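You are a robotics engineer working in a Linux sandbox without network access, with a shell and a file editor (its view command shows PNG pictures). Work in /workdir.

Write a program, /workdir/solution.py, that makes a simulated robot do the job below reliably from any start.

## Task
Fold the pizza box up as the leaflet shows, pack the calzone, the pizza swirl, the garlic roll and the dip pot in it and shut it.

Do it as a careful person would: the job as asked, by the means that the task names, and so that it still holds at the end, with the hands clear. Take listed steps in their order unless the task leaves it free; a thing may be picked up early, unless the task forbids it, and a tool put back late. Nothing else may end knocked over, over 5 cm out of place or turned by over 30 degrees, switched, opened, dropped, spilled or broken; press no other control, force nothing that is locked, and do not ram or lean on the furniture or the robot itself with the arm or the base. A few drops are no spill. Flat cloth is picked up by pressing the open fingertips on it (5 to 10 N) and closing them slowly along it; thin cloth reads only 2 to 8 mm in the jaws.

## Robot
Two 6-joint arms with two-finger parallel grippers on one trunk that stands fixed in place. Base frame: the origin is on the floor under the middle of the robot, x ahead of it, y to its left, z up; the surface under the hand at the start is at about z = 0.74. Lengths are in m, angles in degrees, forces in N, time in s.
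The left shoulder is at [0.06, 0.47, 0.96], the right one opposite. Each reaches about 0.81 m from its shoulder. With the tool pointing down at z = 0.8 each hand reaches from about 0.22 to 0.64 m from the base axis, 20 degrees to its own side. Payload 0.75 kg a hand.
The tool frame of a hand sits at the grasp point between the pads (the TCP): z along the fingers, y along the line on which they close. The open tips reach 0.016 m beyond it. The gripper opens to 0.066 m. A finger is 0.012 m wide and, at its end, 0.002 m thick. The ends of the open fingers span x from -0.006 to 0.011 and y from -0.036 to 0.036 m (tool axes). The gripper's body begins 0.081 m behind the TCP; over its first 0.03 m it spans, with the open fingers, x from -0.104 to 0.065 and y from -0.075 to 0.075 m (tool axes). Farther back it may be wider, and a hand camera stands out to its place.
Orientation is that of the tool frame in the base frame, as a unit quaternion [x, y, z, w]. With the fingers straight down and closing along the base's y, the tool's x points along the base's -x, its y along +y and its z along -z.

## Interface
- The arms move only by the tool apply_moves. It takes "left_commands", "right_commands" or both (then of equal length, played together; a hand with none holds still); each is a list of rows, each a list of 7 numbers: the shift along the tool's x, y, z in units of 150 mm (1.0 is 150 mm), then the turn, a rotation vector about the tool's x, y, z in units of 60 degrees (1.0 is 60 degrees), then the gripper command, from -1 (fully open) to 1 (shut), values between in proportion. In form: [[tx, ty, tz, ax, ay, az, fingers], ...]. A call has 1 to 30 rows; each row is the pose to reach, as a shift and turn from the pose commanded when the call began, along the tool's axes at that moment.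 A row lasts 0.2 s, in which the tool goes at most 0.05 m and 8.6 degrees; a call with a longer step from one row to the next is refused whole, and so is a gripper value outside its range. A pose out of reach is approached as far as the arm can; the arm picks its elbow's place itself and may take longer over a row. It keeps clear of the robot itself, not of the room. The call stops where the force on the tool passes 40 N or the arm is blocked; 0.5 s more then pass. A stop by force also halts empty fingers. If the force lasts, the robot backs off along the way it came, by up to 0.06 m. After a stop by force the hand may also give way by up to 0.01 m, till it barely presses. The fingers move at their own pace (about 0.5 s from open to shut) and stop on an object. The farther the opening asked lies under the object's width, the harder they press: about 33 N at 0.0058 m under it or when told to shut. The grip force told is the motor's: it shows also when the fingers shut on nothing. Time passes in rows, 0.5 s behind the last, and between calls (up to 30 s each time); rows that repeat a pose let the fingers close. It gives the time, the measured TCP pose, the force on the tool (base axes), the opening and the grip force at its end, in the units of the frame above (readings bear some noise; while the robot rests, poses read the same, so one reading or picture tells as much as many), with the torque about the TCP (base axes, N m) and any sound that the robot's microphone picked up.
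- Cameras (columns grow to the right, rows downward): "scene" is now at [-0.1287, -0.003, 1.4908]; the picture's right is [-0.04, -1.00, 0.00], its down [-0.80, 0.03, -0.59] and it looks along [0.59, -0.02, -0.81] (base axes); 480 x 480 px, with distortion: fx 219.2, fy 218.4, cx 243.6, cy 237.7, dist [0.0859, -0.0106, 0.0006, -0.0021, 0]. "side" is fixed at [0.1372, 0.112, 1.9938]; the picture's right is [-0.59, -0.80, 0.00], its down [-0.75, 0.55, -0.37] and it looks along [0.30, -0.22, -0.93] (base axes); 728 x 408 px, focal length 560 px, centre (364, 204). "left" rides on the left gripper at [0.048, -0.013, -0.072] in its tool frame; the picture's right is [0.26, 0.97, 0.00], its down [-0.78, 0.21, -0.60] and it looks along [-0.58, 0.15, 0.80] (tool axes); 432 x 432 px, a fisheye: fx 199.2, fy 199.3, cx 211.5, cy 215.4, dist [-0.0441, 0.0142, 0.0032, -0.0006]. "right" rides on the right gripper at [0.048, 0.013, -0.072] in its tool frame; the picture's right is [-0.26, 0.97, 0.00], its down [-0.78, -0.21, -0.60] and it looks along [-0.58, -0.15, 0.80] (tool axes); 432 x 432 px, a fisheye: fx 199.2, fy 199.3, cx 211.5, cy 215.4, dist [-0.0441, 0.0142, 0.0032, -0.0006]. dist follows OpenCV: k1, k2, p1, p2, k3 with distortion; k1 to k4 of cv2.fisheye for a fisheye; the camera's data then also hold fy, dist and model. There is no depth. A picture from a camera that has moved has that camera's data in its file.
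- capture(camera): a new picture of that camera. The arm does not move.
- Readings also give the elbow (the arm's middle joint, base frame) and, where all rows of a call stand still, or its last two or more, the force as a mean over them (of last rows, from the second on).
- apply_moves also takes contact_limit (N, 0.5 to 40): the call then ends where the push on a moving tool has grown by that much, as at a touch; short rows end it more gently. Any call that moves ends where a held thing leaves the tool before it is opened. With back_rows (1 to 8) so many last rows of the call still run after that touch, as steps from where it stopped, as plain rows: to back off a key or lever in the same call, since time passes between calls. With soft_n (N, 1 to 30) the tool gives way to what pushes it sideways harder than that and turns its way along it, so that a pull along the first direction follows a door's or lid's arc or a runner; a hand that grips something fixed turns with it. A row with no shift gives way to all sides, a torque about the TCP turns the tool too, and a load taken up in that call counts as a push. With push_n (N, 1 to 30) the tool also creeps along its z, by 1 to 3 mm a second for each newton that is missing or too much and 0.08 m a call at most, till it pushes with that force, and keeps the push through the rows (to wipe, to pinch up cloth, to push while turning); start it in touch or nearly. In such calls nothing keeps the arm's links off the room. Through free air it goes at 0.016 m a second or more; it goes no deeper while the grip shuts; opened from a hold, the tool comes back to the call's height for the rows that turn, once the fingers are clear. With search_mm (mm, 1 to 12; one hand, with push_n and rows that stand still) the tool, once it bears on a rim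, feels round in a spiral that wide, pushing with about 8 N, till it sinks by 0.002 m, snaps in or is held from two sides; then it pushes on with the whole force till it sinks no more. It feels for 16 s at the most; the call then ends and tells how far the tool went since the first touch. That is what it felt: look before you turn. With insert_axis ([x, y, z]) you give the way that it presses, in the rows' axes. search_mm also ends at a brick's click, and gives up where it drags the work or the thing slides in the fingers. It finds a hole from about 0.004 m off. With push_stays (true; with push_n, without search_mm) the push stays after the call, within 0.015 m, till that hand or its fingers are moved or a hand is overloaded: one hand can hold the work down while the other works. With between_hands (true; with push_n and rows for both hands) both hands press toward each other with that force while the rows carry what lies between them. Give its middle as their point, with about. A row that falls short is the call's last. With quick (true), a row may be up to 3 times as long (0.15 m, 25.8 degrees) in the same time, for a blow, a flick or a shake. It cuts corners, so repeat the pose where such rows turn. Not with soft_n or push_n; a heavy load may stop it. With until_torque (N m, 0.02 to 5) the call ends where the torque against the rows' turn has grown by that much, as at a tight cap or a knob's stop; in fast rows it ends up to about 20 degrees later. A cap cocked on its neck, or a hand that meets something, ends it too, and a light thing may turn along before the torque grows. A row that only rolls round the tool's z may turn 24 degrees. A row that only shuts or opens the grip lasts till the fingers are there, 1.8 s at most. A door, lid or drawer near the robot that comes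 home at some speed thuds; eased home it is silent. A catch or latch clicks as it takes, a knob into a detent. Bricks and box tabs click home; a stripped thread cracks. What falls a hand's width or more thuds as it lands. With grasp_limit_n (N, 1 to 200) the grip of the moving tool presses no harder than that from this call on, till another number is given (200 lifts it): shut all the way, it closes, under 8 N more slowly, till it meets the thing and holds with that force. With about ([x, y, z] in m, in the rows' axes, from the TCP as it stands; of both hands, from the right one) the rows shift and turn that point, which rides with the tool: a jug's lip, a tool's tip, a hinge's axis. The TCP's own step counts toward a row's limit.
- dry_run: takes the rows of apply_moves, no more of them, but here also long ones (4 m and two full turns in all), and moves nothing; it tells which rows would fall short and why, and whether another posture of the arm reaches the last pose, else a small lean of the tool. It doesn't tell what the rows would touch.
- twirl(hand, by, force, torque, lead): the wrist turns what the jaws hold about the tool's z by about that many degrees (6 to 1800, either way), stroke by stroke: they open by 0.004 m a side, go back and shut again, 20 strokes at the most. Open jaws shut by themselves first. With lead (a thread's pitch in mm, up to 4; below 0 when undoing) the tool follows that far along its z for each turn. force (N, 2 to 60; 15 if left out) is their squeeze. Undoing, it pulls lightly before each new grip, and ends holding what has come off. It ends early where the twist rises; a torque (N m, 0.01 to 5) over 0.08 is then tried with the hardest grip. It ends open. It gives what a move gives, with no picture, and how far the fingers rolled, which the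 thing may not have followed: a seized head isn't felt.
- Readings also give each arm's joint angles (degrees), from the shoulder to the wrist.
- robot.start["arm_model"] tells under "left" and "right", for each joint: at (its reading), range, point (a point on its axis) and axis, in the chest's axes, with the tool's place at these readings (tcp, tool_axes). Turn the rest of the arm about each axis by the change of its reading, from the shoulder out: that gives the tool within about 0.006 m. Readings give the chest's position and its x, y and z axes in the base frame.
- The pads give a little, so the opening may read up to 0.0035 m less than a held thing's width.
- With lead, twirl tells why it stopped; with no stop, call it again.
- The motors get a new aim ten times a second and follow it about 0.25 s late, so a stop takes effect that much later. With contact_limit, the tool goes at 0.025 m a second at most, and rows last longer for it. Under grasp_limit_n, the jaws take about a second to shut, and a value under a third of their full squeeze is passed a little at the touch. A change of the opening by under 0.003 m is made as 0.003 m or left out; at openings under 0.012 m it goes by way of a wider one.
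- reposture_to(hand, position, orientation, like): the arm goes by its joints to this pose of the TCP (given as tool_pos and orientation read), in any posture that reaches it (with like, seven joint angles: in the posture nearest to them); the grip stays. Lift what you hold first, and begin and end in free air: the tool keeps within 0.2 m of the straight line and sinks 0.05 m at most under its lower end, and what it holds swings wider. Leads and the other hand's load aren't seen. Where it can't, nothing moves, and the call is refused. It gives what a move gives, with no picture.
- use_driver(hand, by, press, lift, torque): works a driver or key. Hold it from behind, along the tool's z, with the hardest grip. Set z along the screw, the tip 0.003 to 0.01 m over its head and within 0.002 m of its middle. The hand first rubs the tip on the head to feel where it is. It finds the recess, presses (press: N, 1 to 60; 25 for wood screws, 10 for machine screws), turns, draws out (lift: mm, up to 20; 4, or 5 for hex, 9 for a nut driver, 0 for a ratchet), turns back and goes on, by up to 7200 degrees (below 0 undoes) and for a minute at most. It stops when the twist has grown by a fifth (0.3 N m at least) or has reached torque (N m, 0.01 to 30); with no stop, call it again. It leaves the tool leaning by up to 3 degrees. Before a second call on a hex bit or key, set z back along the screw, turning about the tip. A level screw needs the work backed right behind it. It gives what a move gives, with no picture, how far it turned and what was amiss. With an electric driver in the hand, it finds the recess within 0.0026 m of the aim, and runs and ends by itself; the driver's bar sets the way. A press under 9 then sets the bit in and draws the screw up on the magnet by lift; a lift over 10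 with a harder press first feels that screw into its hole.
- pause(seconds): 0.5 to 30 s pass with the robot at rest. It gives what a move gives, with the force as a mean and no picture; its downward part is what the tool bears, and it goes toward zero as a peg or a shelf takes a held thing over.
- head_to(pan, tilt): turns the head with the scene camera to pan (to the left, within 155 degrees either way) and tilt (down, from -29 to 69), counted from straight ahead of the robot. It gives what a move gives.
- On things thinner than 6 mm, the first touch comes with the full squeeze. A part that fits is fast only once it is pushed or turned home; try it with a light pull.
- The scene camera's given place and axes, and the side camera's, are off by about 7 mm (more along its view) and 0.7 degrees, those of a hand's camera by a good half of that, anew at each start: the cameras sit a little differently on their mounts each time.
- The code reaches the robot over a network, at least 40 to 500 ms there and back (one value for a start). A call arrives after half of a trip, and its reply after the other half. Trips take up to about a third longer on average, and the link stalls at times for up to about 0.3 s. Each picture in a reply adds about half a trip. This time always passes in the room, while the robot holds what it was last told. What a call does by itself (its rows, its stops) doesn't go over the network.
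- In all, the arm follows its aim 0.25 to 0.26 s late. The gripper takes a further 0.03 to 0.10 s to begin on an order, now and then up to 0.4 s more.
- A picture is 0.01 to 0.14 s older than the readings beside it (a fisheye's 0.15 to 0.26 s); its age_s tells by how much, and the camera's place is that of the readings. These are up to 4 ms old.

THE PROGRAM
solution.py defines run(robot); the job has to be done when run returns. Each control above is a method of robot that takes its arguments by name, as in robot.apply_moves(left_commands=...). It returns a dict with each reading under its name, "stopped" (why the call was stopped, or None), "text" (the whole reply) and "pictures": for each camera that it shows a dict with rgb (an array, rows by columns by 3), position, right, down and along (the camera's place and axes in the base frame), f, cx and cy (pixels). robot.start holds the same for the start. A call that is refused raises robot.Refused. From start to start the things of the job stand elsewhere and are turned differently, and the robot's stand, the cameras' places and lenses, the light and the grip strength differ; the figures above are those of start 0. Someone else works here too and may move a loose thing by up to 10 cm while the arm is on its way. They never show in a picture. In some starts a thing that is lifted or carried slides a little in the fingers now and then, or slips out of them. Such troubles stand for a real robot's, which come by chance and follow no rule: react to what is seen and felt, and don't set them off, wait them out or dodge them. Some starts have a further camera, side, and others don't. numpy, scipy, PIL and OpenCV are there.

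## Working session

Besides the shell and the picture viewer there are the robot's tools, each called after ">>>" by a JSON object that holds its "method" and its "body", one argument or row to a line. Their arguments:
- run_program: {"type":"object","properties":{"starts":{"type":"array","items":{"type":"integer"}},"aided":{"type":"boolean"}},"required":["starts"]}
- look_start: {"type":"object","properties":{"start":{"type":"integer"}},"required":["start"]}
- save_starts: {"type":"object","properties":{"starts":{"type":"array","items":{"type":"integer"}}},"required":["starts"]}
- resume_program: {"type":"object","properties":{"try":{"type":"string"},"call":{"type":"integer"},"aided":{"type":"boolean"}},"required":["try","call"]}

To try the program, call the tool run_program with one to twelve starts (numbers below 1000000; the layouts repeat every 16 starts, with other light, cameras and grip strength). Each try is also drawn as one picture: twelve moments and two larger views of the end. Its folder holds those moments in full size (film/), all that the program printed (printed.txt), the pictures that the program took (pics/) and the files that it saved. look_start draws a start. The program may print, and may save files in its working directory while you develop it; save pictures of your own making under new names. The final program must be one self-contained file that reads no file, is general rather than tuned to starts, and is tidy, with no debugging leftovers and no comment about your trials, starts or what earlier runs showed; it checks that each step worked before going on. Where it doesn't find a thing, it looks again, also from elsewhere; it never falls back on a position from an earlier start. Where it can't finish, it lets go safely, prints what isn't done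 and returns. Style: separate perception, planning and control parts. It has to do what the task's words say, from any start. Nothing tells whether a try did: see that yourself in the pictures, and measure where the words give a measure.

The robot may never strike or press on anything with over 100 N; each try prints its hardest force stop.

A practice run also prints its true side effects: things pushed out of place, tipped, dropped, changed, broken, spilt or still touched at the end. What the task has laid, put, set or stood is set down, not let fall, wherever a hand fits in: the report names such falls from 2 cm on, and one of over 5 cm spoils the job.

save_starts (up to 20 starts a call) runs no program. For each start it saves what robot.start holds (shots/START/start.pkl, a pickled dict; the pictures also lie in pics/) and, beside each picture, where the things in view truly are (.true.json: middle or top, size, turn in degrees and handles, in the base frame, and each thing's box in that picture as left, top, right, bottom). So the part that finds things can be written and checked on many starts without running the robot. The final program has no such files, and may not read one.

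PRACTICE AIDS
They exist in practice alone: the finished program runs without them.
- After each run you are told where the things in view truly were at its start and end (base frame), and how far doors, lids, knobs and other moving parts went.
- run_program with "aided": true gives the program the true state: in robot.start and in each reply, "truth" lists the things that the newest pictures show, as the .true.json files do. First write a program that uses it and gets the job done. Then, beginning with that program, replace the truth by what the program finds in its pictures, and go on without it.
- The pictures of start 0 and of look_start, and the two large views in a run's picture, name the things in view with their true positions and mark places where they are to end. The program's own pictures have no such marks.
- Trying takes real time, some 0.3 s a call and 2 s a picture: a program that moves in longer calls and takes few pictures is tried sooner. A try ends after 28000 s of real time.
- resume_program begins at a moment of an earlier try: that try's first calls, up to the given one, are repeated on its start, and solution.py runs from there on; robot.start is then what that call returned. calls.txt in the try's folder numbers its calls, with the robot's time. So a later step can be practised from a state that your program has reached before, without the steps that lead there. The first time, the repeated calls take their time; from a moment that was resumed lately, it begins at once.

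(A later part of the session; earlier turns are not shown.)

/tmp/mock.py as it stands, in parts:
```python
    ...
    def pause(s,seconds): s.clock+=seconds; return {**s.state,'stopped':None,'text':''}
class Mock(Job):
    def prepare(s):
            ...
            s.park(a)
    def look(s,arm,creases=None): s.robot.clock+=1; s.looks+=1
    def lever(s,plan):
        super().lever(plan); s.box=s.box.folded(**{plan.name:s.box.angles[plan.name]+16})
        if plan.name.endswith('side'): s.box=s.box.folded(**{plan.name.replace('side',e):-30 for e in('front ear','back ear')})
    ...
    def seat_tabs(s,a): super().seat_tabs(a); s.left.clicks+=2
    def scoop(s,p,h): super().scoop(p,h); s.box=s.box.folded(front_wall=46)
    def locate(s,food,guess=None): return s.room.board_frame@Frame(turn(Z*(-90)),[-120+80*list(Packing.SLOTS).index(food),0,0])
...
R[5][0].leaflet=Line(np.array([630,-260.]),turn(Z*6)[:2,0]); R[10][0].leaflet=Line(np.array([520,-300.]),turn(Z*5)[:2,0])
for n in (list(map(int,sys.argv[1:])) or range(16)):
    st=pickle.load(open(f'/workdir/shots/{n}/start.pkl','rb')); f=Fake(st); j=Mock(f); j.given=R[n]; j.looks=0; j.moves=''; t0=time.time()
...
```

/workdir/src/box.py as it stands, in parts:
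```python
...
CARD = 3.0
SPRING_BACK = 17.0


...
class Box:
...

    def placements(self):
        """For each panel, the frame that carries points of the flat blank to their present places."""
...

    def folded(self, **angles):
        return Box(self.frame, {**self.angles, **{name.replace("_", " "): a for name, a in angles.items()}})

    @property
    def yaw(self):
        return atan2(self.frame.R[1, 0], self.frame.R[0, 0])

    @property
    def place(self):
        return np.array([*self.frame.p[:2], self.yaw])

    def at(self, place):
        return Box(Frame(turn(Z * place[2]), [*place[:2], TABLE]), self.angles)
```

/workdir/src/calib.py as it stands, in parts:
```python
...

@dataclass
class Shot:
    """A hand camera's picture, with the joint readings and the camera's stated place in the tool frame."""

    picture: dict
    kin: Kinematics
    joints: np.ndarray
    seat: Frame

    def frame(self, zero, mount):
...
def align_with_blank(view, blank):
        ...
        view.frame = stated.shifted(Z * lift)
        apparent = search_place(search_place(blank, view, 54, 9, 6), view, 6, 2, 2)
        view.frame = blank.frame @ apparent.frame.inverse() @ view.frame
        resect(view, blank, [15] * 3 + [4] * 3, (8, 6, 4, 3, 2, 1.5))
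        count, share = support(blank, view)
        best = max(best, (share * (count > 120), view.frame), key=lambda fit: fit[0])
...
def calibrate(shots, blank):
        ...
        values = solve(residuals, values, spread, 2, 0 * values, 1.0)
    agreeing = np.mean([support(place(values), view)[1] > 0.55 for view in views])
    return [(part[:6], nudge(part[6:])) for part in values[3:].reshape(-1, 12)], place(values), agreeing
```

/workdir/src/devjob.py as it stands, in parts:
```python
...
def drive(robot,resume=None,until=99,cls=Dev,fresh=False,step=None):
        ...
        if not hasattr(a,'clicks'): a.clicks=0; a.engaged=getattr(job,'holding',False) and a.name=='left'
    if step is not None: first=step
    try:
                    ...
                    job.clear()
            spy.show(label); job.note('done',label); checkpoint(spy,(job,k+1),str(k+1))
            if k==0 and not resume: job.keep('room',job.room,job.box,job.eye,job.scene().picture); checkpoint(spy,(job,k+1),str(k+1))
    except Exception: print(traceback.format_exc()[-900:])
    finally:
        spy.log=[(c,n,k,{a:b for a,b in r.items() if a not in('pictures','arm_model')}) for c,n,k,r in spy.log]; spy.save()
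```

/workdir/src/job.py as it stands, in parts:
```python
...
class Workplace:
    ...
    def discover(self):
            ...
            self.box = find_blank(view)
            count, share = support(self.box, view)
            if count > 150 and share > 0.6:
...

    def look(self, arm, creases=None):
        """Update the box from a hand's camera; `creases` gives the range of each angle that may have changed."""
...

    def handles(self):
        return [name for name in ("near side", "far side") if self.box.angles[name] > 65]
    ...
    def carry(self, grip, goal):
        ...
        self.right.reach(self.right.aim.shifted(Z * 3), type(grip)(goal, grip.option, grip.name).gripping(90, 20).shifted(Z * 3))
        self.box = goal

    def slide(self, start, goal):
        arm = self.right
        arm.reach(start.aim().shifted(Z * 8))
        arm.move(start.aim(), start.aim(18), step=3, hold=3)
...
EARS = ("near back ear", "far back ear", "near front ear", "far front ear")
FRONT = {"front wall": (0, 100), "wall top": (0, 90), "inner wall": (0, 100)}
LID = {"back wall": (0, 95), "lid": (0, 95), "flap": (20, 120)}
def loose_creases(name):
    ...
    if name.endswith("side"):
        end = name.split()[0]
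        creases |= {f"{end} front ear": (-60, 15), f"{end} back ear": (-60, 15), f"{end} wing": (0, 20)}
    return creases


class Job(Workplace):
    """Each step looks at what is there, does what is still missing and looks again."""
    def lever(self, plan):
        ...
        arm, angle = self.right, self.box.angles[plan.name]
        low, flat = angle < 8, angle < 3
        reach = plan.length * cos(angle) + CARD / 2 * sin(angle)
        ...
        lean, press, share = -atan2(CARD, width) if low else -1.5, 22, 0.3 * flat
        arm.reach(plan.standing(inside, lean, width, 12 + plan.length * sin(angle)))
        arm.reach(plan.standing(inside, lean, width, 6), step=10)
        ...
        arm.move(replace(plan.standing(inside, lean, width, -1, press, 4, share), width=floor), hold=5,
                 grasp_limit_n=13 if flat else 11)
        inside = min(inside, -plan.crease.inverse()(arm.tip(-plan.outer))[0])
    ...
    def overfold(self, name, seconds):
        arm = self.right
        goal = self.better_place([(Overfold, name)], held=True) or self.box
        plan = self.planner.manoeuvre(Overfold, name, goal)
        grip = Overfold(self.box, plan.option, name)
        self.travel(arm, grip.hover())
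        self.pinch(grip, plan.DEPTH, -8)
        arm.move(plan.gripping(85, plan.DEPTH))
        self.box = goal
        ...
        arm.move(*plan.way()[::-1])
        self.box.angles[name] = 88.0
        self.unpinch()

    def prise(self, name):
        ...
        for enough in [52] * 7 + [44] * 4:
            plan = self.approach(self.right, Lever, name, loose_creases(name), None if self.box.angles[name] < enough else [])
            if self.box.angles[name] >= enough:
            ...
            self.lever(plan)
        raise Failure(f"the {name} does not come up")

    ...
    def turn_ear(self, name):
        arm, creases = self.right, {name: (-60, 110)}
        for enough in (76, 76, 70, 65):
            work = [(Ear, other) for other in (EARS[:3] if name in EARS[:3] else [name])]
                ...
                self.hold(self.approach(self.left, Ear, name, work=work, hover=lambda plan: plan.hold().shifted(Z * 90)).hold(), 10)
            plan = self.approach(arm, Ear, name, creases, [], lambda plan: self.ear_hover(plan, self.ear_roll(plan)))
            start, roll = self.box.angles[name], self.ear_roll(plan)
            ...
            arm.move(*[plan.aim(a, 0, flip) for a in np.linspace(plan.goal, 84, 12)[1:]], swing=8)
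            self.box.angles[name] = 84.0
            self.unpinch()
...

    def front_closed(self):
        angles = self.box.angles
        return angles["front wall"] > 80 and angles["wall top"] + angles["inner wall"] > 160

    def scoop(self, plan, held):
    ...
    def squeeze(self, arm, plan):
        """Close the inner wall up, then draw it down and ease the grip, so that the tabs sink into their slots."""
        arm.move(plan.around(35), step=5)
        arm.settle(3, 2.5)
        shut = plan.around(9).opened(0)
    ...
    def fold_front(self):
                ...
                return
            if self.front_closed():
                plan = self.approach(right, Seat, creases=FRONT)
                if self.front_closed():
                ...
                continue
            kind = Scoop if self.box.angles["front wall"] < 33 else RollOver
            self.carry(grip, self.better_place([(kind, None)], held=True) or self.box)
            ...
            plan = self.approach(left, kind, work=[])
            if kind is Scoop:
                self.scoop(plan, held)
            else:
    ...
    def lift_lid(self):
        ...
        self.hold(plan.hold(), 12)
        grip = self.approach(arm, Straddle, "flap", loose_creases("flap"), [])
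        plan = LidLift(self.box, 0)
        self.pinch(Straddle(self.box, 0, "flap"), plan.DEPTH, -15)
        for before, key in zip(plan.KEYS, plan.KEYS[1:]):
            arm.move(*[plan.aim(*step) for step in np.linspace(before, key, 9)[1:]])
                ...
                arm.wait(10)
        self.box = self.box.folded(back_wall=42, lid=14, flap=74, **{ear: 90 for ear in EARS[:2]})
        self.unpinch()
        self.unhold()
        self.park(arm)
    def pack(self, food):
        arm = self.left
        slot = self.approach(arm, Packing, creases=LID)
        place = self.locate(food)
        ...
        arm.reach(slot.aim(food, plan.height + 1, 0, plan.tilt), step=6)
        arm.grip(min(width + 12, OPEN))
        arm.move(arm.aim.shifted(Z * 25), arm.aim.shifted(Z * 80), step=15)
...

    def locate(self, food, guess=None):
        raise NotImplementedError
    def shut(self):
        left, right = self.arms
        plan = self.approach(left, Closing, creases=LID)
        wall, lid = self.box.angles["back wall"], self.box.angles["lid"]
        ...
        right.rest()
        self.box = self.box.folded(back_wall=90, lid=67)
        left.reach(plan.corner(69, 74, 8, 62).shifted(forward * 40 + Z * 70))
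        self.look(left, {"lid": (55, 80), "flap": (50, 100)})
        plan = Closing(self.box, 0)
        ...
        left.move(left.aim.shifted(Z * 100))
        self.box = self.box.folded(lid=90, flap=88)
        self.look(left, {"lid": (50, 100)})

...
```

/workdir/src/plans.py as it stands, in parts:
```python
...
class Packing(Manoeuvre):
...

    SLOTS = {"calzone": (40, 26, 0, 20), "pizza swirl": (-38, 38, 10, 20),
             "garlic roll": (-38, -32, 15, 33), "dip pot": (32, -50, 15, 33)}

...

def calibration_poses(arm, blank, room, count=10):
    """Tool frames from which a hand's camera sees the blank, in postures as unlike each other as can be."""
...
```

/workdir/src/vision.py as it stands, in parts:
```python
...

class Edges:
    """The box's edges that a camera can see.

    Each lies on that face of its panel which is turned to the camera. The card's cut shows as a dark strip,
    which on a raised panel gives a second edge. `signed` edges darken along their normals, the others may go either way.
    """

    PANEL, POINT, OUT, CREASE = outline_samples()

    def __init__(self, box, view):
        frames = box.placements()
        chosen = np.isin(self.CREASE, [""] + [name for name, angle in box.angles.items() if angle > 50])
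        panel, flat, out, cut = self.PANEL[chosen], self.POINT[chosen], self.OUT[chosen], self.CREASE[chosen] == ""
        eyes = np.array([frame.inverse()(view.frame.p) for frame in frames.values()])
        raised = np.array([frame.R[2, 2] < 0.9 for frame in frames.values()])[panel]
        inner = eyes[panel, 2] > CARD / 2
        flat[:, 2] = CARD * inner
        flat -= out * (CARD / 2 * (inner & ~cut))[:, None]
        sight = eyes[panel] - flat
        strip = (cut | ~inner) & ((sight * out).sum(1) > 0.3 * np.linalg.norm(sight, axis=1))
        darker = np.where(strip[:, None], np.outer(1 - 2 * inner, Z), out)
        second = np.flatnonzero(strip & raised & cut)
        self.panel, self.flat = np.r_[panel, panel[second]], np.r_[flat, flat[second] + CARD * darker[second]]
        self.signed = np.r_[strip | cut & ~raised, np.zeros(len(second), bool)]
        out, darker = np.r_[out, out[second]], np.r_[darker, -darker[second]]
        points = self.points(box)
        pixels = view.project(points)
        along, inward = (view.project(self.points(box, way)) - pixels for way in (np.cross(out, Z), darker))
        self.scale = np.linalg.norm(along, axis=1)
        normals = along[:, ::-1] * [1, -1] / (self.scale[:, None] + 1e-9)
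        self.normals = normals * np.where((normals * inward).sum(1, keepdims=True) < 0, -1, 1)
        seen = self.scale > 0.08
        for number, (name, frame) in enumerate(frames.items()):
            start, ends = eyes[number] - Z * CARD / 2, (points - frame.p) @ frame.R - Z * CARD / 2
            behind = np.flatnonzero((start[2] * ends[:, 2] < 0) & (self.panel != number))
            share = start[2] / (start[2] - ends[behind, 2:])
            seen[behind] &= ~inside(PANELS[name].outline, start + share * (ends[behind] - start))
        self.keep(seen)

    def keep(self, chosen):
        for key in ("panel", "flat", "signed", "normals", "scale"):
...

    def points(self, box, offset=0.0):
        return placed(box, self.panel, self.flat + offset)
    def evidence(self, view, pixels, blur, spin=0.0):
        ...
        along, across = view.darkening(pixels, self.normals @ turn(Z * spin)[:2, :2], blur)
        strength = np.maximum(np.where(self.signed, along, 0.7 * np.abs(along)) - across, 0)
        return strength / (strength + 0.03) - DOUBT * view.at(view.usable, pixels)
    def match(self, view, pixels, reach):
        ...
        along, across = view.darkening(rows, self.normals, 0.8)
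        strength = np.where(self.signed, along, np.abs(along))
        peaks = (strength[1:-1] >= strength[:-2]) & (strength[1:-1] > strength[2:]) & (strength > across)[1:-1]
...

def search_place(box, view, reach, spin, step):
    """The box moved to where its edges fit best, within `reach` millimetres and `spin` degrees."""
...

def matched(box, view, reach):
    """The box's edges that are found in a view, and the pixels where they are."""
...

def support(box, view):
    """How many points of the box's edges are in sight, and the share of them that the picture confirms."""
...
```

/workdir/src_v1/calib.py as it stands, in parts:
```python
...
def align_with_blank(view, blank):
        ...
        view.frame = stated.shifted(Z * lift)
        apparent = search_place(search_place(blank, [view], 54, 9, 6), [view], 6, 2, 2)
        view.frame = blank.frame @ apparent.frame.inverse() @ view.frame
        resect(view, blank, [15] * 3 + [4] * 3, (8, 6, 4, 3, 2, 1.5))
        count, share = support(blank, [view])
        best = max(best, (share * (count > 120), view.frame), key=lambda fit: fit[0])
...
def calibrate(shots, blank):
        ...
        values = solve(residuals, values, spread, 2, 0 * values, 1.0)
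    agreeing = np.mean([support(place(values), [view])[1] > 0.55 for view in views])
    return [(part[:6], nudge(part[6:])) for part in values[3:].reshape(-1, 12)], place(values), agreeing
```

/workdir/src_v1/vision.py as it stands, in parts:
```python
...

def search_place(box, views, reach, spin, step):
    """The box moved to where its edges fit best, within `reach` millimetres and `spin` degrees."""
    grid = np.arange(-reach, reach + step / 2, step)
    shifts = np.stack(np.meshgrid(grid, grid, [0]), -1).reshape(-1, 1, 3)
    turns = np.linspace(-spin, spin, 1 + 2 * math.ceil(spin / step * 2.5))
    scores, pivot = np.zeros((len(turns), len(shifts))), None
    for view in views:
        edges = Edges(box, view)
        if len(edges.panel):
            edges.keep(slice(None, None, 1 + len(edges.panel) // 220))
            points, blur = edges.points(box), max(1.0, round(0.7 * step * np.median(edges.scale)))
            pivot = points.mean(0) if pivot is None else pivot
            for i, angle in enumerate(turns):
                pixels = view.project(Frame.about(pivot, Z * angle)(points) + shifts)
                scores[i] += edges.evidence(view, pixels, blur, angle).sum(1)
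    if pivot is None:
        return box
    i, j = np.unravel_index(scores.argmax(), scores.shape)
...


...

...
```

```bash
cd /workdir; python - <<'E'
import sys; sys.path.insert(0,'/tmp')
from ed import *
between('box.py','@dataclass\nclass Box','    def placements','''@dataclass
class Box:
    """Where the box is and how far each crease is folded; `unsure` holds the span of each angle that has to be seen again."""

    frame: Frame
    angles: dict = field(default_factory=lambda: {name: 0.0 for name in PANELS if name != "base"})
    unsure: dict = field(default_factory=dict)

''')
between('box.py','    def folded(','    @property\n    def yaw','''    def folded(self, **angles):
        """The box with these angles known; the curl is that of the wall top and the inner wall alike."""
        angles = {name.replace("_", " "): angle for name, angle in angles.items()}
        angles |= dict.fromkeys(CURL, angles.pop("curl")) if "curl" in angles else {}
        settled = set(angles) | ({"curl"} if CURL[0] in angles else set())
        return Box(self.frame, self.angles | angles, {name: span for name, span in self.unsure.items() if name not in settled})

    def loosened(self, spans):
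        return replace(self, unsure=self.unsure | spans)

    def angle(self, name):
        return np.mean([self.angles[part] for part in CURL]) if name == "curl" else self.angles[name]

    def known(self):
        """The panels that hang on no unsure crease."""
        names = ["base"]
        for name, panel in PANELS.items():
            if panel.parent in names and ("curl" if name in CURL else name) not in self.unsure:
                names.append(name)
        return names

''')
sub('box.py','return Box(Frame(turn(Z * place[2]), [*place[:2], TABLE]), self.angles)','return replace(self, frame=Frame(turn(Z * place[2]), [*place[:2], TABLE]))')
sub('box.py','SPRING_BACK = 17.0\n','CURL = ("wall top", "inner wall")\n')
between('vision.py','class Edges:','    def points(self','''class Edges:
    """The edges of a box's known panels that a camera can see.

    Their normals point to the side that should be darker: off a flat panel, into a raised one.
    `either` is the weight of the opposite contrast.
    """

    PANEL, POINT, OUT, CREASE = outline_samples()

    def __init__(self, box, view):
        frames, names = box.placements(), box.known()
        known = np.isin(list(PANELS), names)
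        chosen = known[self.PANEL] & np.isin(self.CREASE, [""] + [name for name in names[1:] if box.angles[name] > 50])
        self.panel, self.flat, out, cut = self.PANEL[chosen], self.POINT[chosen], self.OUT[chosen], self.CREASE[chosen] == ""
        eyes = np.array([frame.inverse()(view.frame.p) for frame in frames.values()])
        raised = np.array([frame.R[2, 2] < 0.9 for frame in frames.values()])[self.panel]
        inner = eyes[self.panel, 2] > CARD / 2
        rim = raised & (cut | ~inner) & (((eyes[self.panel] - self.flat) * out).sum(1) > 0)
        self.flat[:, 2] = CARD * (inner != rim)
        self.flat[inner & ~cut] -= CARD / 2 * out[inner & ~cut]
        self.either = 0.7 * (raised | ~cut)
        darker = np.where(rim[:, None], np.outer(2 * inner - 1, Z), out * (1 - 2 * raised[:, None]))
        points = self.points(box)
        pixels = view.project(points)
        along, inward = (view.project(self.points(box, way)) - pixels for way in (np.cross(out, Z), darker))
        self.scale = np.linalg.norm(along, axis=1)
        normals = along[:, ::-1] * [1, -1] / (self.scale[:, None] + 1e-9)
        self.normals = normals * np.where((normals * inward).sum(1, keepdims=True) < 0, -1, 1)
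        seen = self.scale > 0.08
        for number in np.flatnonzero(known):
            frame, outline = frames[list(PANELS)[number]], list(PANELS.values())[number].outline
            start, ends = eyes[number] - Z * CARD / 2, (points - frame.p) @ frame.R - Z * CARD / 2
            behind = np.flatnonzero((start[2] * ends[:, 2] < 0) & (self.panel != number))
            share = start[2] / (start[2] - ends[behind, 2:])
            seen[behind] &= ~inside(outline, start + share * (ends[behind] - start))
        self.keep(seen)

    def keep(self, chosen):
        for key in ("panel", "flat", "either", "normals", "scale"):
            setattr(self, key, getattr(self, key)[chosen])
        return self

''')
sub('vision.py','np.maximum(np.where(self.signed, along, 0.7 * np.abs(along)) - across, 0)','np.maximum(np.maximum(along, -self.either * along) - across, 0)')
sub('vision.py','np.where(self.signed, along, np.abs(along))','np.maximum(along, -self.either * along)')
between('vision.py','def search_place','def matched','''def search_place(box, views, reach, spin, step):
    """The box moved to where its edges fit best, within `reach` millimetres and `spin` degrees."""
    grid = np.arange(-reach, reach + step / 2, step)
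    shifts = np.stack(np.meshgrid(grid, grid, [0]), -1).reshape(-1, 1, 3)
    turns = np.linspace(-spin, spin, 1 + 2 * math.ceil(spin / step * 2.5))
    scores, pivot = np.zeros((len(turns), len(shifts))), None
    for view in views:
        edges = Edges(box, view)
        if len(edges.panel):
            edges.keep(slice(None, None, 1 + len(edges.panel) // 300))
            points, blur = edges.points(box), max(1.0, round(0.7 * step * np.median(edges.scale)))
            pivot = np.average(points, 0, edges.scale ** 2) if pivot is None else pivot
            for i, angle in enumerate(turns):
                pixels = view.project(Frame.about(pivot, Z * angle)(points) + shifts)
                scores[i] += edges.evidence(view, pixels, blur, angle).sum(1)
    if pivot is None:
        return box
    i, j = np.unravel_index(scores.argmax(), scores.shape)
    return replace(box, frame=(Frame.about(pivot, Z * turns[i]) @ box.frame).shifted(shifts[j, 0]))


def merit(box, views, blur=1.0):
    """How well a box explains the pictures."""
    return sum(edges.evidence(view, view.project(edges.points(box))[None], blur).sum()
               for view in views if len((edges := Edges(box, view)).panel))


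def refine(box, views, creases=(), reaches=(3, 2, 1.5)):
    """The box with its place and the named creases fitted to the edges nearby."""
    def changed(values):
        guess = box.folded(**{name: box.angle(name) + value for name, value in zip(creases, values[3:])})
        return replace(guess, frame=box.frame @ Frame(turn(Z * values[2]), [*values[:2], 0]))

    def residuals(values):
        guess = changed(values)
        return np.concatenate([((view.project(edges.points(guess)) - found) * edges.normals).sum(1)
                               for view, edges, found in matches])

    values = np.zeros(3 + len(creases))
    for reach in reaches:
        matches = [(view, *matched(changed(values), view, reach)) for view in views]
        values = solve(residuals, values, [10, 10, 3] + [2] * len(creases), 2, 0 * values, reach / 3)
    return changed(values)


''')
between('vision.py','def support',None,'''def support(box, views):
    """How many points of the box's edges are in sight, and the share of them that the pictures confirm."""
    hits = [np.zeros(0, bool)]
    for view in views:
        edges = Edges(box, view)
        if len(edges.panel):
            pixels = view.project(edges.points(box))
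            hits.append(edges.match(view, pixels, 1.5)[1][view.at(view.usable, pixels[None])[0] > 0.99])
    hits = np.concatenate(hits)
    return len(hits), hits.sum() / max(len(hits), 1)


def find_blank(view):
    """The flat blank, wherever it lies in front of the robot."""
    guesses = [search_place(Box(Frame(turn(Z * yaw), [380, -170, TABLE])), [view], 220, 15, 10) for yaw in (-30, 0, 30)]
    fits = [refine(search_place(guess, [view], 12, 4, 3), [view], reaches=(2.5, 1.5)) for guess in guesses]
    return max(fits, key=lambda box: np.prod(support(box, [view])))


def likely_folds(box, views, name):
    """The box with one unsure crease at each angle that fits better than its neighbours, and how well."""
    guesses = [box.folded(**{name: angle}) for angle in np.arange(box.unsure[name][0], box.unsure[name][1] + 1, 3)]
    merits = [-np.inf] + [merit(guess, views) - 0.03 * abs(guess.angle(name) - box.angle(name)) for guess in guesses] + [-np.inf]
    return [(merits[i + 1], guess) for i, guess in enumerate(guesses) if merits[i + 1] >= max(merits[i:i + 3])]


def track(box, views, wide=False):
    """The box as the pictures show it, with its unsure creases settled, or None."""
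    guess = search_place(box, views, *((120, 24, 8) if wide else (32, 6, 4)))
    guesses = [refine(search_place(guess, views, 6, 2, 1.5), views)]
    for name in sorted(box.unsure, key=lambda name: list(PANELS).index(CURL[0] if name == "curl" else name)):
        folds = [fold for guess in guesses for fold in likely_folds(guess, views, name)]
        guesses = [guess for _, guess in sorted(folds, key=lambda fold: -fold[0])[:3]]
    best = max((refine(guess, views, list(box.unsure), (2, 1.5)) for guess in guesses), key=lambda fit: merit(fit, views))
    count, share = support(best, views)
    return best if count > 50 and share > 0.1 else None
''')
for a,b in (('search_place(search_place(blank, [view], 54, 9, 6), [view], 6, 2, 2)','search_place(search_place(blank, view, 54, 9, 6), view, 6, 2, 2)'),('support(blank, [view])','support(blank, view)'),('support(place(values), [view])','support(place(values), view)')): sub('calib.py',b,a)
sub('job.py','support(self.box, view)','support(self.box, [view])')

sub('plans.py','def calibration_poses','''def overviews(arm, box, name, headings=(90, 270)):
    """Aims high above a crease, from which the hand's camera looks both ways along it."""
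    crease = box.crease(name)
    away = (crease([25, 0, 0]) - arm.shoulder) * [1, 1, 0]
    point = (arm.shoulder + away * min(1, 540 / norm(away))) * [1, 1, 0] + Z * (TABLE + 190)
    yaw = atan2(crease.R[1, 0], crease.R[0, 0])
    aims = [Aim(Frame(turn(Z * (yaw + heading)) @ DOWN, point), OPEN) for heading in headings]
    return sorted(aims, key=lambda aim: -norm(turn_vector(aim.frame.R @ arm.aim.frame.R.T)))


def calibration_poses''')

between('job.py','    def look(self','    def handles(self','''    def look(self, views):
        """Update the box from pictures; where it is not in them, find it from the head and fail."""
        found = track(self.box, views) or track(self.box, views, wide=True)
        if found is None:
            self.clear()
            self.box = track(replace(self.box, unsure={}), [self.scene()], wide=True) or self.box
            raise Failure("the box is not where it was")
        self.box = found

    def make_way(self, arm):
        for other in self.arms:
            if other is not arm and not other.engaged:
                self.park(other)

    def inspect(self, name):
        """See from above how far a crease is folded, if that is not known."""
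        if name in self.box.unsure:
            self.make_way(self.right)
            views = []
            for aim in self.overviews(name):
                self.travel(self.right, aim)
                views.append(self.right.view())
            self.look(views)

    def overviews(self, name):
        return overviews(self.right, self.box, name)

    def approach(self, arm, kind, name=None, work=None, hover=lambda plan: plan.hover()):
        """Get the box to a place that suits a manoeuvre and the hand over it; the manoeuvre, from a fresh look."""
        work = [(kind, name)] if work is None else work
        for _ in range(5):
            self.station(work)
            self.make_way(arm)
            self.travel(arm, hover(self.planner.manoeuvre(kind, name, self.box)))
            arm.learn()
            before = self.box
            self.look([arm.view()])
            if norm((self.box.place - before.place) * [1, 1, 3]) < 45 and self.better_place(work) is None:
                return self.planner.manoeuvre(kind, name, self.box)
        raise Failure("the box does not stay where it is needed")

''')
between('job.py','FRONT = {','class Job(','''FRONT = {"front wall": (0, 99), "curl": (0, 96)}
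LID = {"back wall": (0, 96), "lid": (0, 96), "flap": (20, 120)}


''')
between('job.py','        low, flat = angle < 8','        arm.reach(plan.standing(inside, lean, width, 12','''        self.box, low = self.box.loosened({plan.name: (max(angle - 6, 0), min(angle + 54, 100))}), angle < 12
        reach = plan.length * cos(angle) + CARD / 2 * sin(angle)
        inside = min(18, OPEN - 4 - reach)
        width, floor = reach + inside + 4, plan.length + 1 if low else 20
        lean, press, share = -atan2(CARD, width) if low else -1.5, 22, 0.3 * low
''')
sub('job.py','grasp_limit_n=13 if flat else 11','grasp_limit_n=12 if low else 11')
sub('job.py','''        self.pinch(grip, plan.DEPTH, -8)
''','''        end = name.split()[0]
        nearby = {f"{end} front ear": (-60, 15), f"{end} back ear": (-60, 15), f"{end} wing": (0, 21)}
        self.box = self.box.loosened({name: (40, 106)} | (nearby if name.endswith("side") else {}))
        self.pinch(grip, plan.DEPTH, -8)
''')
sub('job.py','''        self.box = goal
        self.check_pinch()
''','''        self.box = self.box.at(goal.place)
        self.check_pinch()
''')
sub('job.py','''        self.box.angles[name] = 88.0
''','''        self.box = self.box.folded(**{name: 88}).loosened({name: (61, 106)})
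''')
between('job.py','            plan = self.approach(self.right, Lever, name, loose','        raise Failure(f"the {name} does not come up")','''            self.inspect(name)
            if self.box.angles[name] >= enough:
                return
            self.lever(self.approach(self.right, Lever, name))
''')
sub('job.py','''        goal = self.better_place([(Overfold, name)], held=True) or self.box
''','''        self.approach(arm, Straddle, name, self.reaching(name))
        goal = self.better_place([(Overfold, name)], held=True) or self.box
''')
sub('job.py','self.approach(arm, Straddle, name, self.reaching(name))','self.approach(arm, Straddle, name, [])')
sub('job.py','''arm, creases = self.right, {name: (-60, 110)}
''','''arm = self.right
''')
sub('job.py','''            plan = self.approach(arm, Ear, name, creases, [], lambda''','''            self.box = self.box.loosened({name: (-60, 111)})
            plan = self.approach(arm, Ear, name, [], lambda''')
sub('job.py','self.box.angles[name] = 84.0','self.box = self.box.folded(**{name: 84})')
sub('job.py','''        return angles["front wall"] > 80 and angles["wall top"] + angles["inner wall"] > 160
''','''        return self.box.angles["front wall"] > 80 and self.box.angle("curl") > 80
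''')
sub('job.py','''    def front_closed(self):
        angles = self.box.angles
''','''    def front_closed(self):
''')
between('job.py','            if self.front_closed():\n                plan = self.approach(right, Seat','            kind = Scoop','''            self.inspect("front wall")
            if self.front_closed():
                self.seat_tabs(self.approach(right, Seat))
                continue
            grip = self.approach(right, Handle, "near side")
''')
sub('job.py','''            if kind is Scoop:
''','''            self.box = self.box.loosened(FRONT)
            if kind is Scoop:
''')
sub('job.py','''        arm.move(plan.around(35), step=5)
''','''        self.box = self.box.loosened(FRONT)
        arm.move(plan.around(35), step=5)
''')
sub('job.py','''grip = self.approach(arm, Straddle, "flap", loose_creases("flap"), [])
        plan = LidLift(self.box, 0)
        self.pinch(Straddle(self.box, 0, "flap"), plan.DEPTH, -15)
''','''self.approach(arm, Straddle, "flap", [])
        plan = LidLift(self.box, 0)
        self.pinch(Straddle(self.box, 0, "flap"), plan.DEPTH, -15)
        self.box = self.box.loosened(LID)
''')
sub('job.py','''**{ear: 90 for ear in EARS[:2]})
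''','''**{ear: 90 for ear in EARS[:2]})
        self.box = self.box.loosened({"back wall": (21, 66), "lid": (3, 39), "flap": (56, 98)})
''')
sub('job.py','self.approach(arm, Packing, creases=LID)','self.approach(arm, Packing)')
sub('job.py','self.approach(left, Closing, creases=LID)','self.approach(left, Closing)')
sub('job.py','''self.box = self.box.folded(back_wall=90, lid=67)''','''self.box = self.box.folded(back_wall=90, lid=67).loosened({"lid": (55, 79), "flap": (53, 98)})''')
sub('job.py','''self.look(left, {"lid": (55, 80), "flap": (50, 100)})''','self.look([left.view()])')
sub('job.py','''        self.box = self.box.folded(lid=90, flap=88)
        self.look(left, {"lid": (50, 100)})''','''        self.box = self.box.folded(lid=90, flap=88).loosened({"lid": (50, 98)})
        self.look([left.view()])''')
between('devjob.py','    def look(','    def locate','''    def overviews(self,name): return overviews(self.right,self.box,name,(90,180,270))
    def look(self,views):
        t=truebox(self.robot); cr=[n for k in self.box.unsure for n in(CURL if k=='curl' else[k])]
        self.keep('look',[(v.picture,v.frame) for v in views],self.box,t)
        d=t.place-self.box.place
        self.box=Box(t.frame,{**self.box.angles,**{n:t.angles[n] for n in cr}})
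        self.note('look',len(views),'at',t.place,'moved',d,[round(t.angles[n]) for n in cr])
''')
sub('devjob.py','''    if step is not None''','''    if job.box is not None and not hasattr(job.box,'unsure'): job.box.unsure={}
    if step is not None''')
E
grep -n "SPRING_BACK\|loose_creases\|creases=" src/*.py | grep -v "^src/exp\|^src/vision"
python - <<'E'
s=open('/tmp/mock.py').read()
s=s.replace("def look(s,arm,creases=None): s.robot.clock+=1; s.looks+=1","def look(s,views): s.robot.clock+=1; s.looks+=len(views); s.box=replace(s.box,unsure={})")
s=s.replace("super().lever(plan); s.box=s.box.folded(**{plan.name:s.box.angles[plan.name]+16})","super().lever(plan); s.box=s.box.folded(**{plan.name:s.box.angles[plan.name]+21}).loosened({plan.name:(0,1)})")
s=s.replace("class Mock(Job):","Arm.view=lambda s: None\nclass Mock(Job):").replace("s.box=s.box.folded(front_wall=46)","s.box=s.box.folded(front_wall=46).loosened(FRONT)")
open('/tmp/mock.py','w').write(s)
E
(timeout 550 python /tmp/mock.py 0 1 2 3 4 5 6 7 > /tmp/mo1.txt 2>&1 &  timeout 550 python /tmp/mock.py 8 9 10 11 12 13 14 15 > /tmp/mo2.txt 2>&1; wait); cat /tmp/mo1.txt /tmp/mo2.txt | cut -c1-200
```

```text
Traceback (most recent call last):
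  File "/tmp/mock.py", line 48, in <module>
    try: step()
         ~~~~^^
  File "/workdir/src/job.py", line 309, in fold_up
    self.prise(name)
    ~~~~~~~~~~^^^^^^
  File "/workdir/src/job.py", line 300, in prise
    self.inspect(name)
    ~~~~~~~~~~~~^^^^^^
  File "/workdir/src/job.py", line 127, in inspect
    if name in self.box.unsure:
               ^^^^^^^^^^^^^^^
AttributeError: 'Box' object has no attribute 'unsure'
Traceback (most recent call last):
  File "/tmp/mock.py", line 48, in <module>
    try: step()
         ~~~~^^
  File "/workdir/src/job.py", line 309, in fold_up
    self.prise(name)
    ~~~~~~~~~~^^^^^^
  File "/workdir/src/job.py", line 300, in prise
    self.inspect(name)
    ~~~~~~~~~~~~^^^^^^
  File "/workdir/src/job.py", line 127, in inspect
    if name in self.box.unsure:
               ^^^^^^^^^^^^^^^
AttributeError: 'Box' object has no attribute 'unsure'
```

```bash
cd /workdir; sed -i 's/^for n in (list/R={n:(R[n][0],Box(R[n][1].frame,R[n][1].angles)) for n in range(16)}\nfor n in (list/' /tmp/mock.py
export OMP_NUM_THREADS=1 OPENBLAS_NUM_THREADS=1; (timeout 550 python /tmp/mock.py 0 1 2 3 4 5 6 7 > /tmp/mo1.txt 2>&1 &  timeout 550 python /tmp/mock.py 8 9 10 11 12 13 14 15 > /tmp/mo2.txt 2>&1; wait); cat /tmp/mo1.txt /tmp/mo2.txt | cut -c1-200
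```

```text
0 calls 814 sim 1819 looks 90 moves Le Ea Ea Le Li Pa Cl  cpu 9
1 calls 792 sim 1762 looks 89 moves Le Ea Le Li Pa Cl  cpu 8
2 calls 775 sim 1718 looks 87 moves Ea Le Li Pa  cpu 8
3 calls 810 sim 1787 looks 89 moves Ea Ha Le Li Pa Cl  cpu 10
4 FAIL raise the lid the right arm has no clear way to [ 429. -444.  930.] [380. -94.   8.] ['lift_lid:459', 'prise:300', 'inspect:131']
4 calls 577 sim 1345 looks 71 moves Le Ea Ea Ha Le  cpu 6
5 calls 787 sim 1762 looks 88 moves Ea Le Li Pa Cl  cpu 8
6 calls 818 sim 1795 looks 90 moves Ea Ea Ha Le Le Li Pa  cpu 8
7 calls 784 sim 1750 looks 88 moves Ea Le Li Pa Cl  cpu 8
8 FAIL raise the lid the right arm has no clear way to [ 406. -466.  930.] [ 394. -113.    2.] ['lift_lid:459', 'prise:300', 'inspect:131']
8 calls 586 sim 1363 looks 71 moves Le Ea Ha Le Le  cpu 9
9 calls 791 sim 1753 looks 88 moves Ea Le Le Li Pa  cpu 8
10 calls 865 sim 1888 looks 94 moves Le Le Ea Ea Ha Le Le Le Li Pa Cl  cpu 12
11 calls 837 sim 1859 looks 93 moves Le Le Ea Ea Ha Le Le Li Pa Cl  cpu 9
12 calls 816 sim 1800 looks 90 moves Ea Ea Ha Le Li Pa Cl  cpu 10
13 FAIL raise the lid the right arm has no clear way to [ 397. -418.  930.] [360. -67.   6.] ['lift_lid:459', 'prise:300', 'inspect:131']
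13 calls 571 sim 1342 looks 70 moves Le Ea Ha Le  cpu 8
14 FAIL fold up the near side the right arm has no clear way to [355. -49. 930.] [ 448. -118.  -36.] ['fold_up:309', 'prise:300', 'inspect:131']
14 calls 114 sim 296 looks 13 moves  cpu 1
15 calls 849 sim 1867 looks 92 moves Le Ea Ea Ha Le Le Li Pa Cl  cpu 11
```

```bash
cd /workdir; python - <<'E'
import sys; sys.path.insert(0,'/tmp')
from ed import *
between('plans.py','    aims = [Aim(Frame(turn(Z * (yaw + heading))','def calibration_poses','''    found = []
    for heading in headings:
        for offset in (0, 20, -20):
            aim = Aim(Frame(turn(Z * (yaw + heading + offset)) @ DOWN, point), OPEN)
            q = arm.posture(aim.frame)
            if q is not None and abs(q[5]) < 170:
                found.append((-abs(q[5] - arm.wanted[5]), aim))
                break
    return [aim for _, aim in sorted(found, key=lambda item: item[0])]


''')
E
export OMP_NUM_THREADS=1 OPENBLAS_NUM_THREADS=1; (timeout 550 python /tmp/mock.py 4 8 > /tmp/mo1.txt 2>&1 &  timeout 550 python /tmp/mock.py 13 14 > /tmp/mo2.txt 2>&1; wait); cat /tmp/mo1.txt /tmp/mo2.txt | cut -c1-200
cat > solution.py <<'E'
import sys; sys.path.insert(0,'/workdir/src')
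from devjob import *
def run(robot): drive(robot)
E
```

```text
4 calls 809 sim 1781 looks 90 moves Le Ea Ea Ha Le Li Pa  cpu 8
8 calls 830 sim 1828 looks 91 moves Le Ea Ha Le Le Li Pa Cl  cpu 12
13 calls 803 sim 1778 looks 89 moves Le Ea Ha Le Li Pa  cpu 11
14 calls 809 sim 1770 looks 89 moves Ea Ea Ha Le Li Pa  cpu 9
```

```bash
cd /workdir; python dev/log.py 059_start0 1066 1081 BW | cut -c1-110; python dev/log.py 059_start0 1093 1108 BW | cut -c1-110; python dev/log.py 059_start0 1120 1135 BW | cut -c1-110;  python dev/log.py 059_start0 1150 1162 BW | cut -c1-110; python - <<'E'
import sys,pickle; sys.path.insert(0,'/workdir/dev')
from data import *
log=pickle.load(open('/workdir/runs/059_start0/log.pkl','rb')); T={}
for c,n,k,r in log:
    for t in r.get('truth') or []: T[t['name']]=t
    if c in(1081,1084,1111,1138,1162,1166):
        b=T['pizza box']; F=Frame(turn(Z*(b['yaw']+180)),1000*np.array(b['centre']))
        print(c,[(f[:6],F.inverse()(1000*np.array(T[f]['centre'])).round().tolist(),T[f]['yaw'],T[f]['tilt']) for f in Packing.SLOTS])
print(T['calzone'],T['dip pot'],T['pizza box inside'],[k for k in T if 'box' not in k],sep='\n')
E
```

```text
1066 l4 405,104,60 F-8,6,3 w66/0 c5,-9,14 BW=41 box=353,-79,741,y2,t0 
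1067 l2 404,103,60 F-5,5,3 w66/0 c3,-8,13 
1068 l2 402,105,58 F-8,8,1 w66/0 c3,-8,13 
1069 l4 406,93,27 F-8,7,4 w66/0 c5,-10,14 
1070 l2 405,91,26 F-7,8,3 w66/0 c4,-10,14 
1071 l10 404,89,27 F-5,5,3 w41/3 c5,-7,14 
1072 l6 402,91,101 F2,-0,-6 w41/3 c6,-9,28 
1073 l6 389,-46,87 F-11,14,0 w41/4 c5,-7,21 
1074 l5 390,-49,30 F3,-3,4 w41/3 c3,-5,16 
1075 l2 394,-46,29 F7,-11,-5 w41/3 c8,-7,36 
1076 l2 393,-46,32 F11,-17,-6 w41/3 c5,-9,35 
1077 l3 391,-44,19 F-10,13,5 w41/3 c5,-8,17 box=354,-80,741,y2,t0 
1078 l2 395,-48,19 F-8,10,3 w41/3 c4,-10,22 BW=40 
1079 l2 394,-46,20 F12,-14,-6 w41/3 c4,-11,35 
1080 l5 394,-46,22 F12,-15,-6 w53/0 c4,-11,33 
1081 l7 392,-46,100 F-1,1,-5 w53/0 c3,-10,38 
1093 l2 478,101,59 F-4,4,3 w66/0 c4,-9,17 BW=40 box=354,-80,741,y2,t0 
1094 l2 478,100,59 F-4,4,1 w66/0 c3,-8,17 
1095 l4 486,93,26 F-8,8,3 w66/0 c6,-9,17 
1096 l2 486,92,27 F-8,8,3 w66/0 c7,-8,17 
1097 l2 487,92,27 F-7,6,3 w66/0 c7,-5,16 
1098 l10 488,92,27 F-5,4,3 w46/2 c6,-5,16 
1099 l6 486,93,101 F-1,1,-6 w46/2 c6,-7,33 
1100 l6 311,-38,85 F-4,8,2 w46/2 c5,-9,19 
1101 l5 313,-39,28 F0,-3,2 w46/1 c4,-5,14 
1102 l2 315,-38,29 F1,-4,-6 w46/2 c10,-12,34 
1103 l2 317,-38,31 F2,-2,-5 w46/2 c6,-13,34 
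1104 l3 316,-38,19 F-4,8,2 w46/2 c4,-10,17 
1105 l2 317,-39,20 F3,-5,-4 w46/2 c4,-13,28 
1106 l2 315,-38,19 F4,-6,-6 w46/2 c3,-13,30 
1107 l5 315,-38,20 F6,-8,-5 w58/0 c4,-13,29 box=351,-79,741,y3,t0 
1108 l7 314,-37,98 F-0,2,-6 w58/0 c3,-11,34 
1120 l2 553,102,58 F3,-2,2 w66/0 c4,-2,12 BW=40 box=351,-79,741,y3,t0 
1121 l2 551,105,55 F-0,1,3 w66/0 c3,-4,12 
1122 l4 566,94,27 F-11,8,4 w66/0 c8,-7,19 
1123 l2 567,92,26 F-11,8,3 w66/0 c7,-7,18 
1124 l2 567,92,26 F8,-6,-4 w66/0 c7,-6,26 
1125 l10 567,91,27 F8,-6,-1 w40/4 c7,-6,26 
1126 l6 566,92,101 F0,1,-6 w40/4 c7,-8,38 
1127 l9 312,-109,84 F-5,11,3 w40/5 c6,-8,21 
1128 l5 313,-108,26 F-4,11,4 w40/4 c7,-10,21 
1129 l2 316,-108,28 F-0,2,-4 w40/4 c10,-12,40 
1130 l2 319,-109,32 F7,-12,-6 w40/4 c2,-11,35 
1131 l3 318,-110,21 F-1,3,4 w40/4 c2,-9,17 box=350,-80,741,y3,t0 
1132 l2 318,-108,19 F3,-1,-2 w40/4 c0,-11,26 box=350,-79,741,y2,t0 
1133 l2 316,-108,19 F2,-2,-3 w40/4 c-1,-12,29 box=348,-79,741,y3,t0 
1134 l5 316,-108,19 F2,-1,-2 w52/0 c-1,-13,29 BW=39 box=342,-79,741,y3,t0 
1135 l7 311,-110,97 F1,-3,-5 w52/0 c3,-10,39 
1150 l2 645,91,28 F4,-2,4 w66/0 c5,-2,15 BW=39 box=342,-79,741,y3,t0 
1151 l2 644,92,26 F7,-5,2 w66/0 c5,-1,15 
1152 l10 645,94,26 F5,-4,3 w43/3 c4,-3,15 
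1153 l6 645,94,101 F0,0,-6 w43/3 c7,-6,44 
1154 l9 372,-126,84 F9,-18,-5 w43/3 c7,-5,39 
1155 l5 373,-124,25 F-7,11,5 w43/3 c8,-9,24 
1156 l2 378,-124,29 F2,-4,-6 w43/2 c10,-12,45 
1157 l2 379,-124,32 F10,-15,-7 w43/3 c5,-10,39 
1158 l3 379,-123,19 F-6,10,4 w43/3 c4,-10,22 
1159 l2 378,-123,18 F2,-3,-5 w43/3 c5,-13,40 
1160 l2 377,-123,18 F11,-14,-6 w43/3 c4,-11,38 
1161 l5 377,-123,18 F10,-15,-7 w55/0 c4,-11,38 
1162 l7 374,-123,97 F2,-1,-6 w55/0 c4,-10,44 
1081 [('calzon', [41.0, 30.0, 14.0], -88.0, 0), ('pizza ', [139.0, 164.0, 19.0], -49.0, 0), ('garlic', [219.0, 161.0, 21.0], -90.0, 0), ('dip po', [297.0, 160.0, 21.0], -79.0, 0)]
1084 [('calzon', [41.0, 30.0, 14.0], -88.0, 0), ('pizza ', [139.0, 164.0, 19.0], -49.0, 0), ('garlic', [219.0, 161.0, 21.0], -90.0, 0), ('dip po', [297.0, 160.0, 21.0], -79.0, 0)]
1111 [('calzon', [42.0, 29.0, 14.0], -87.0, 0), ('pizza ', [-37.0, 40.0, 12.0], -86.0, 0), ('garlic', [224.0, 156.0, 21.0], -90.0, 0), ('dip po', [302.0, 153.0, 21.0], -79.0, 0)]
1138 [('calzon', [43.0, 29.0, 14.0], -87.0, 0), ('pizza ', [-36.0, 39.0, 12.0], -85.0, 0), ('garlic', [-30.0, -29.0, 14.0], -124.0, 0), ('dip po', [311.0, 153.0, 21.0], -79.0, 0)]
1162 [('calzon', [43.0, 29.0, 14.0], -87.0, 0), ('pizza ', [-36.0, 39.0, 12.0], -85.0, 0), ('garlic', [-30.0, -29.0, 14.0], -124.0, 0), ('dip po', [34.0, -49.0, 14.0], -118.0, 0)]
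1166 [('calzon', [43.0, 29.0, 14.0], -87.0, 0), ('pizza ', [-36.0, 39.0, 12.0], -85.0, 0), ('garlic', [-30.0, -29.0, 14.0], -124.0, 0), ('dip po', [34.0, -49.0, 14.0], -118.0, 0)]
{'name': 'calzone', 'centre': [0.403, -0.072, 0.755], 'size': [0.086, 0.042, 0.023], 'yaw': -86.0, 'tilt': 0, 'foot_top_z': [0.743, 0.766]}
{'name': 'dip pot', 'centre': [0.399, -0.152, 0.755], 'size': [0.047, 0.047, 0.024], 'yaw': -117.0, 'tilt': 0, 'foot_top_z': [0.743, 0.767]}
{'name': 'pizza box inside', 'top': [0.362, -0.107, 0.743], 'size': [0.156, 0.156], 'yaw': -176.0}
['calzone', 'pizza swirl', 'garlic roll', 'dip pot', 'cooling board', 'folded class t-shirt']
```

```bash
cd /workdir; python - <<'E'
import sys; sys.path.insert(0,'/tmp')
from ed import *
sub('plans.py','(-38, 38, 10, 20)','(-35, 38, 10, 20)'); sub('plans.py','(-38, -32, 15, 33)','(-35, -32, 15, 33)')
sub('job.py','min(width + 12, OPEN)','min(width + 11, OPEN)')
sub('devjob.py',"spy.show(label); job.note","job.note(spy.state()); job.note")
sub('devjob.py',"""    finally:
""","""    finally:
        spy._w=[]; spy.show('END '+label)
""")
E
sed -n 18,56p src/devjob.py | cut -c1-220
```

```text
        view=self.left.view(); sc=self.scene()
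        if guess is None and 'side' in self.robot.start['pictures']: self.robot.capture(camera='side')
        T={n:self.robot.truth[n] for n in Packing.SLOTS if n in self.robot.truth}; t=T[food]
        self.keep('food',food,view.picture,view.frame,sc.picture,sc.frame,T,self.room,self.box)
        return Frame(turn(Z*(t['yaw']+90*0)),[1000*t['centre'][0],1000*t['centre'][1],1000*t['foot_top_z'][0]])
    def station(self,work):
        g=self.better_place(work)
        if g is not None: self.note('station',work[0][0].__name__,self.box.place,'->',g.place)
        super().station(work)
def drive(robot,resume=None,until=99,cls=Dev,fresh=False,step=None):
    spy=Spy(robot)
    if resume: job,first=restore(spy,'/workdir/runs/'+resume); job.__class__=cls
    else: job,first=cls(spy),0
    if fresh:
        spy.calls=fresh
        for a in job.arms: a.reply=robot.start; a.restart(a.width)
        job.box=truebox(spy)
    for a in job.arms:
        if not hasattr(a,'clicks'): a.clicks=0; a.engaged=getattr(job,'holding',False) and a.name=='left'
    if job.box is not None and not hasattr(job.box,'unsure'): job.box.unsure={}
    if step is not None: first=step
    try:
        for k,(label,step) in enumerate(job.steps()):
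            if k<first: continue
            if k>=until: break
            for attempt in range(2):
                try: step(); break
                except Failure as e:
                    print('FAIL',label,spy.calls,str(e)[:150],[f.name+':%d'%f.lineno for f in traceback.extract_tb(e.__traceback__)][1:4]); spy.show('state')
                    if attempt: return
                    job.clear()
            job.note(spy.state()); job.note('done',label); checkpoint(spy,(job,k+1),str(k+1))
            if k==0 and not resume: job.keep('room',job.room,job.box,job.eye,job.scene().picture); checkpoint(spy,(job,k+1),str(k+1))
    except Exception: print(traceback.format_exc()[-900:])
    finally:
        spy._w=[]; spy.show('END '+label)
        spy.log=[(c,n,k,{a:b for a,b in r.items() if a not in('pictures','arm_model')}) for c,n,k,r in spy.log]; spy.save()
```

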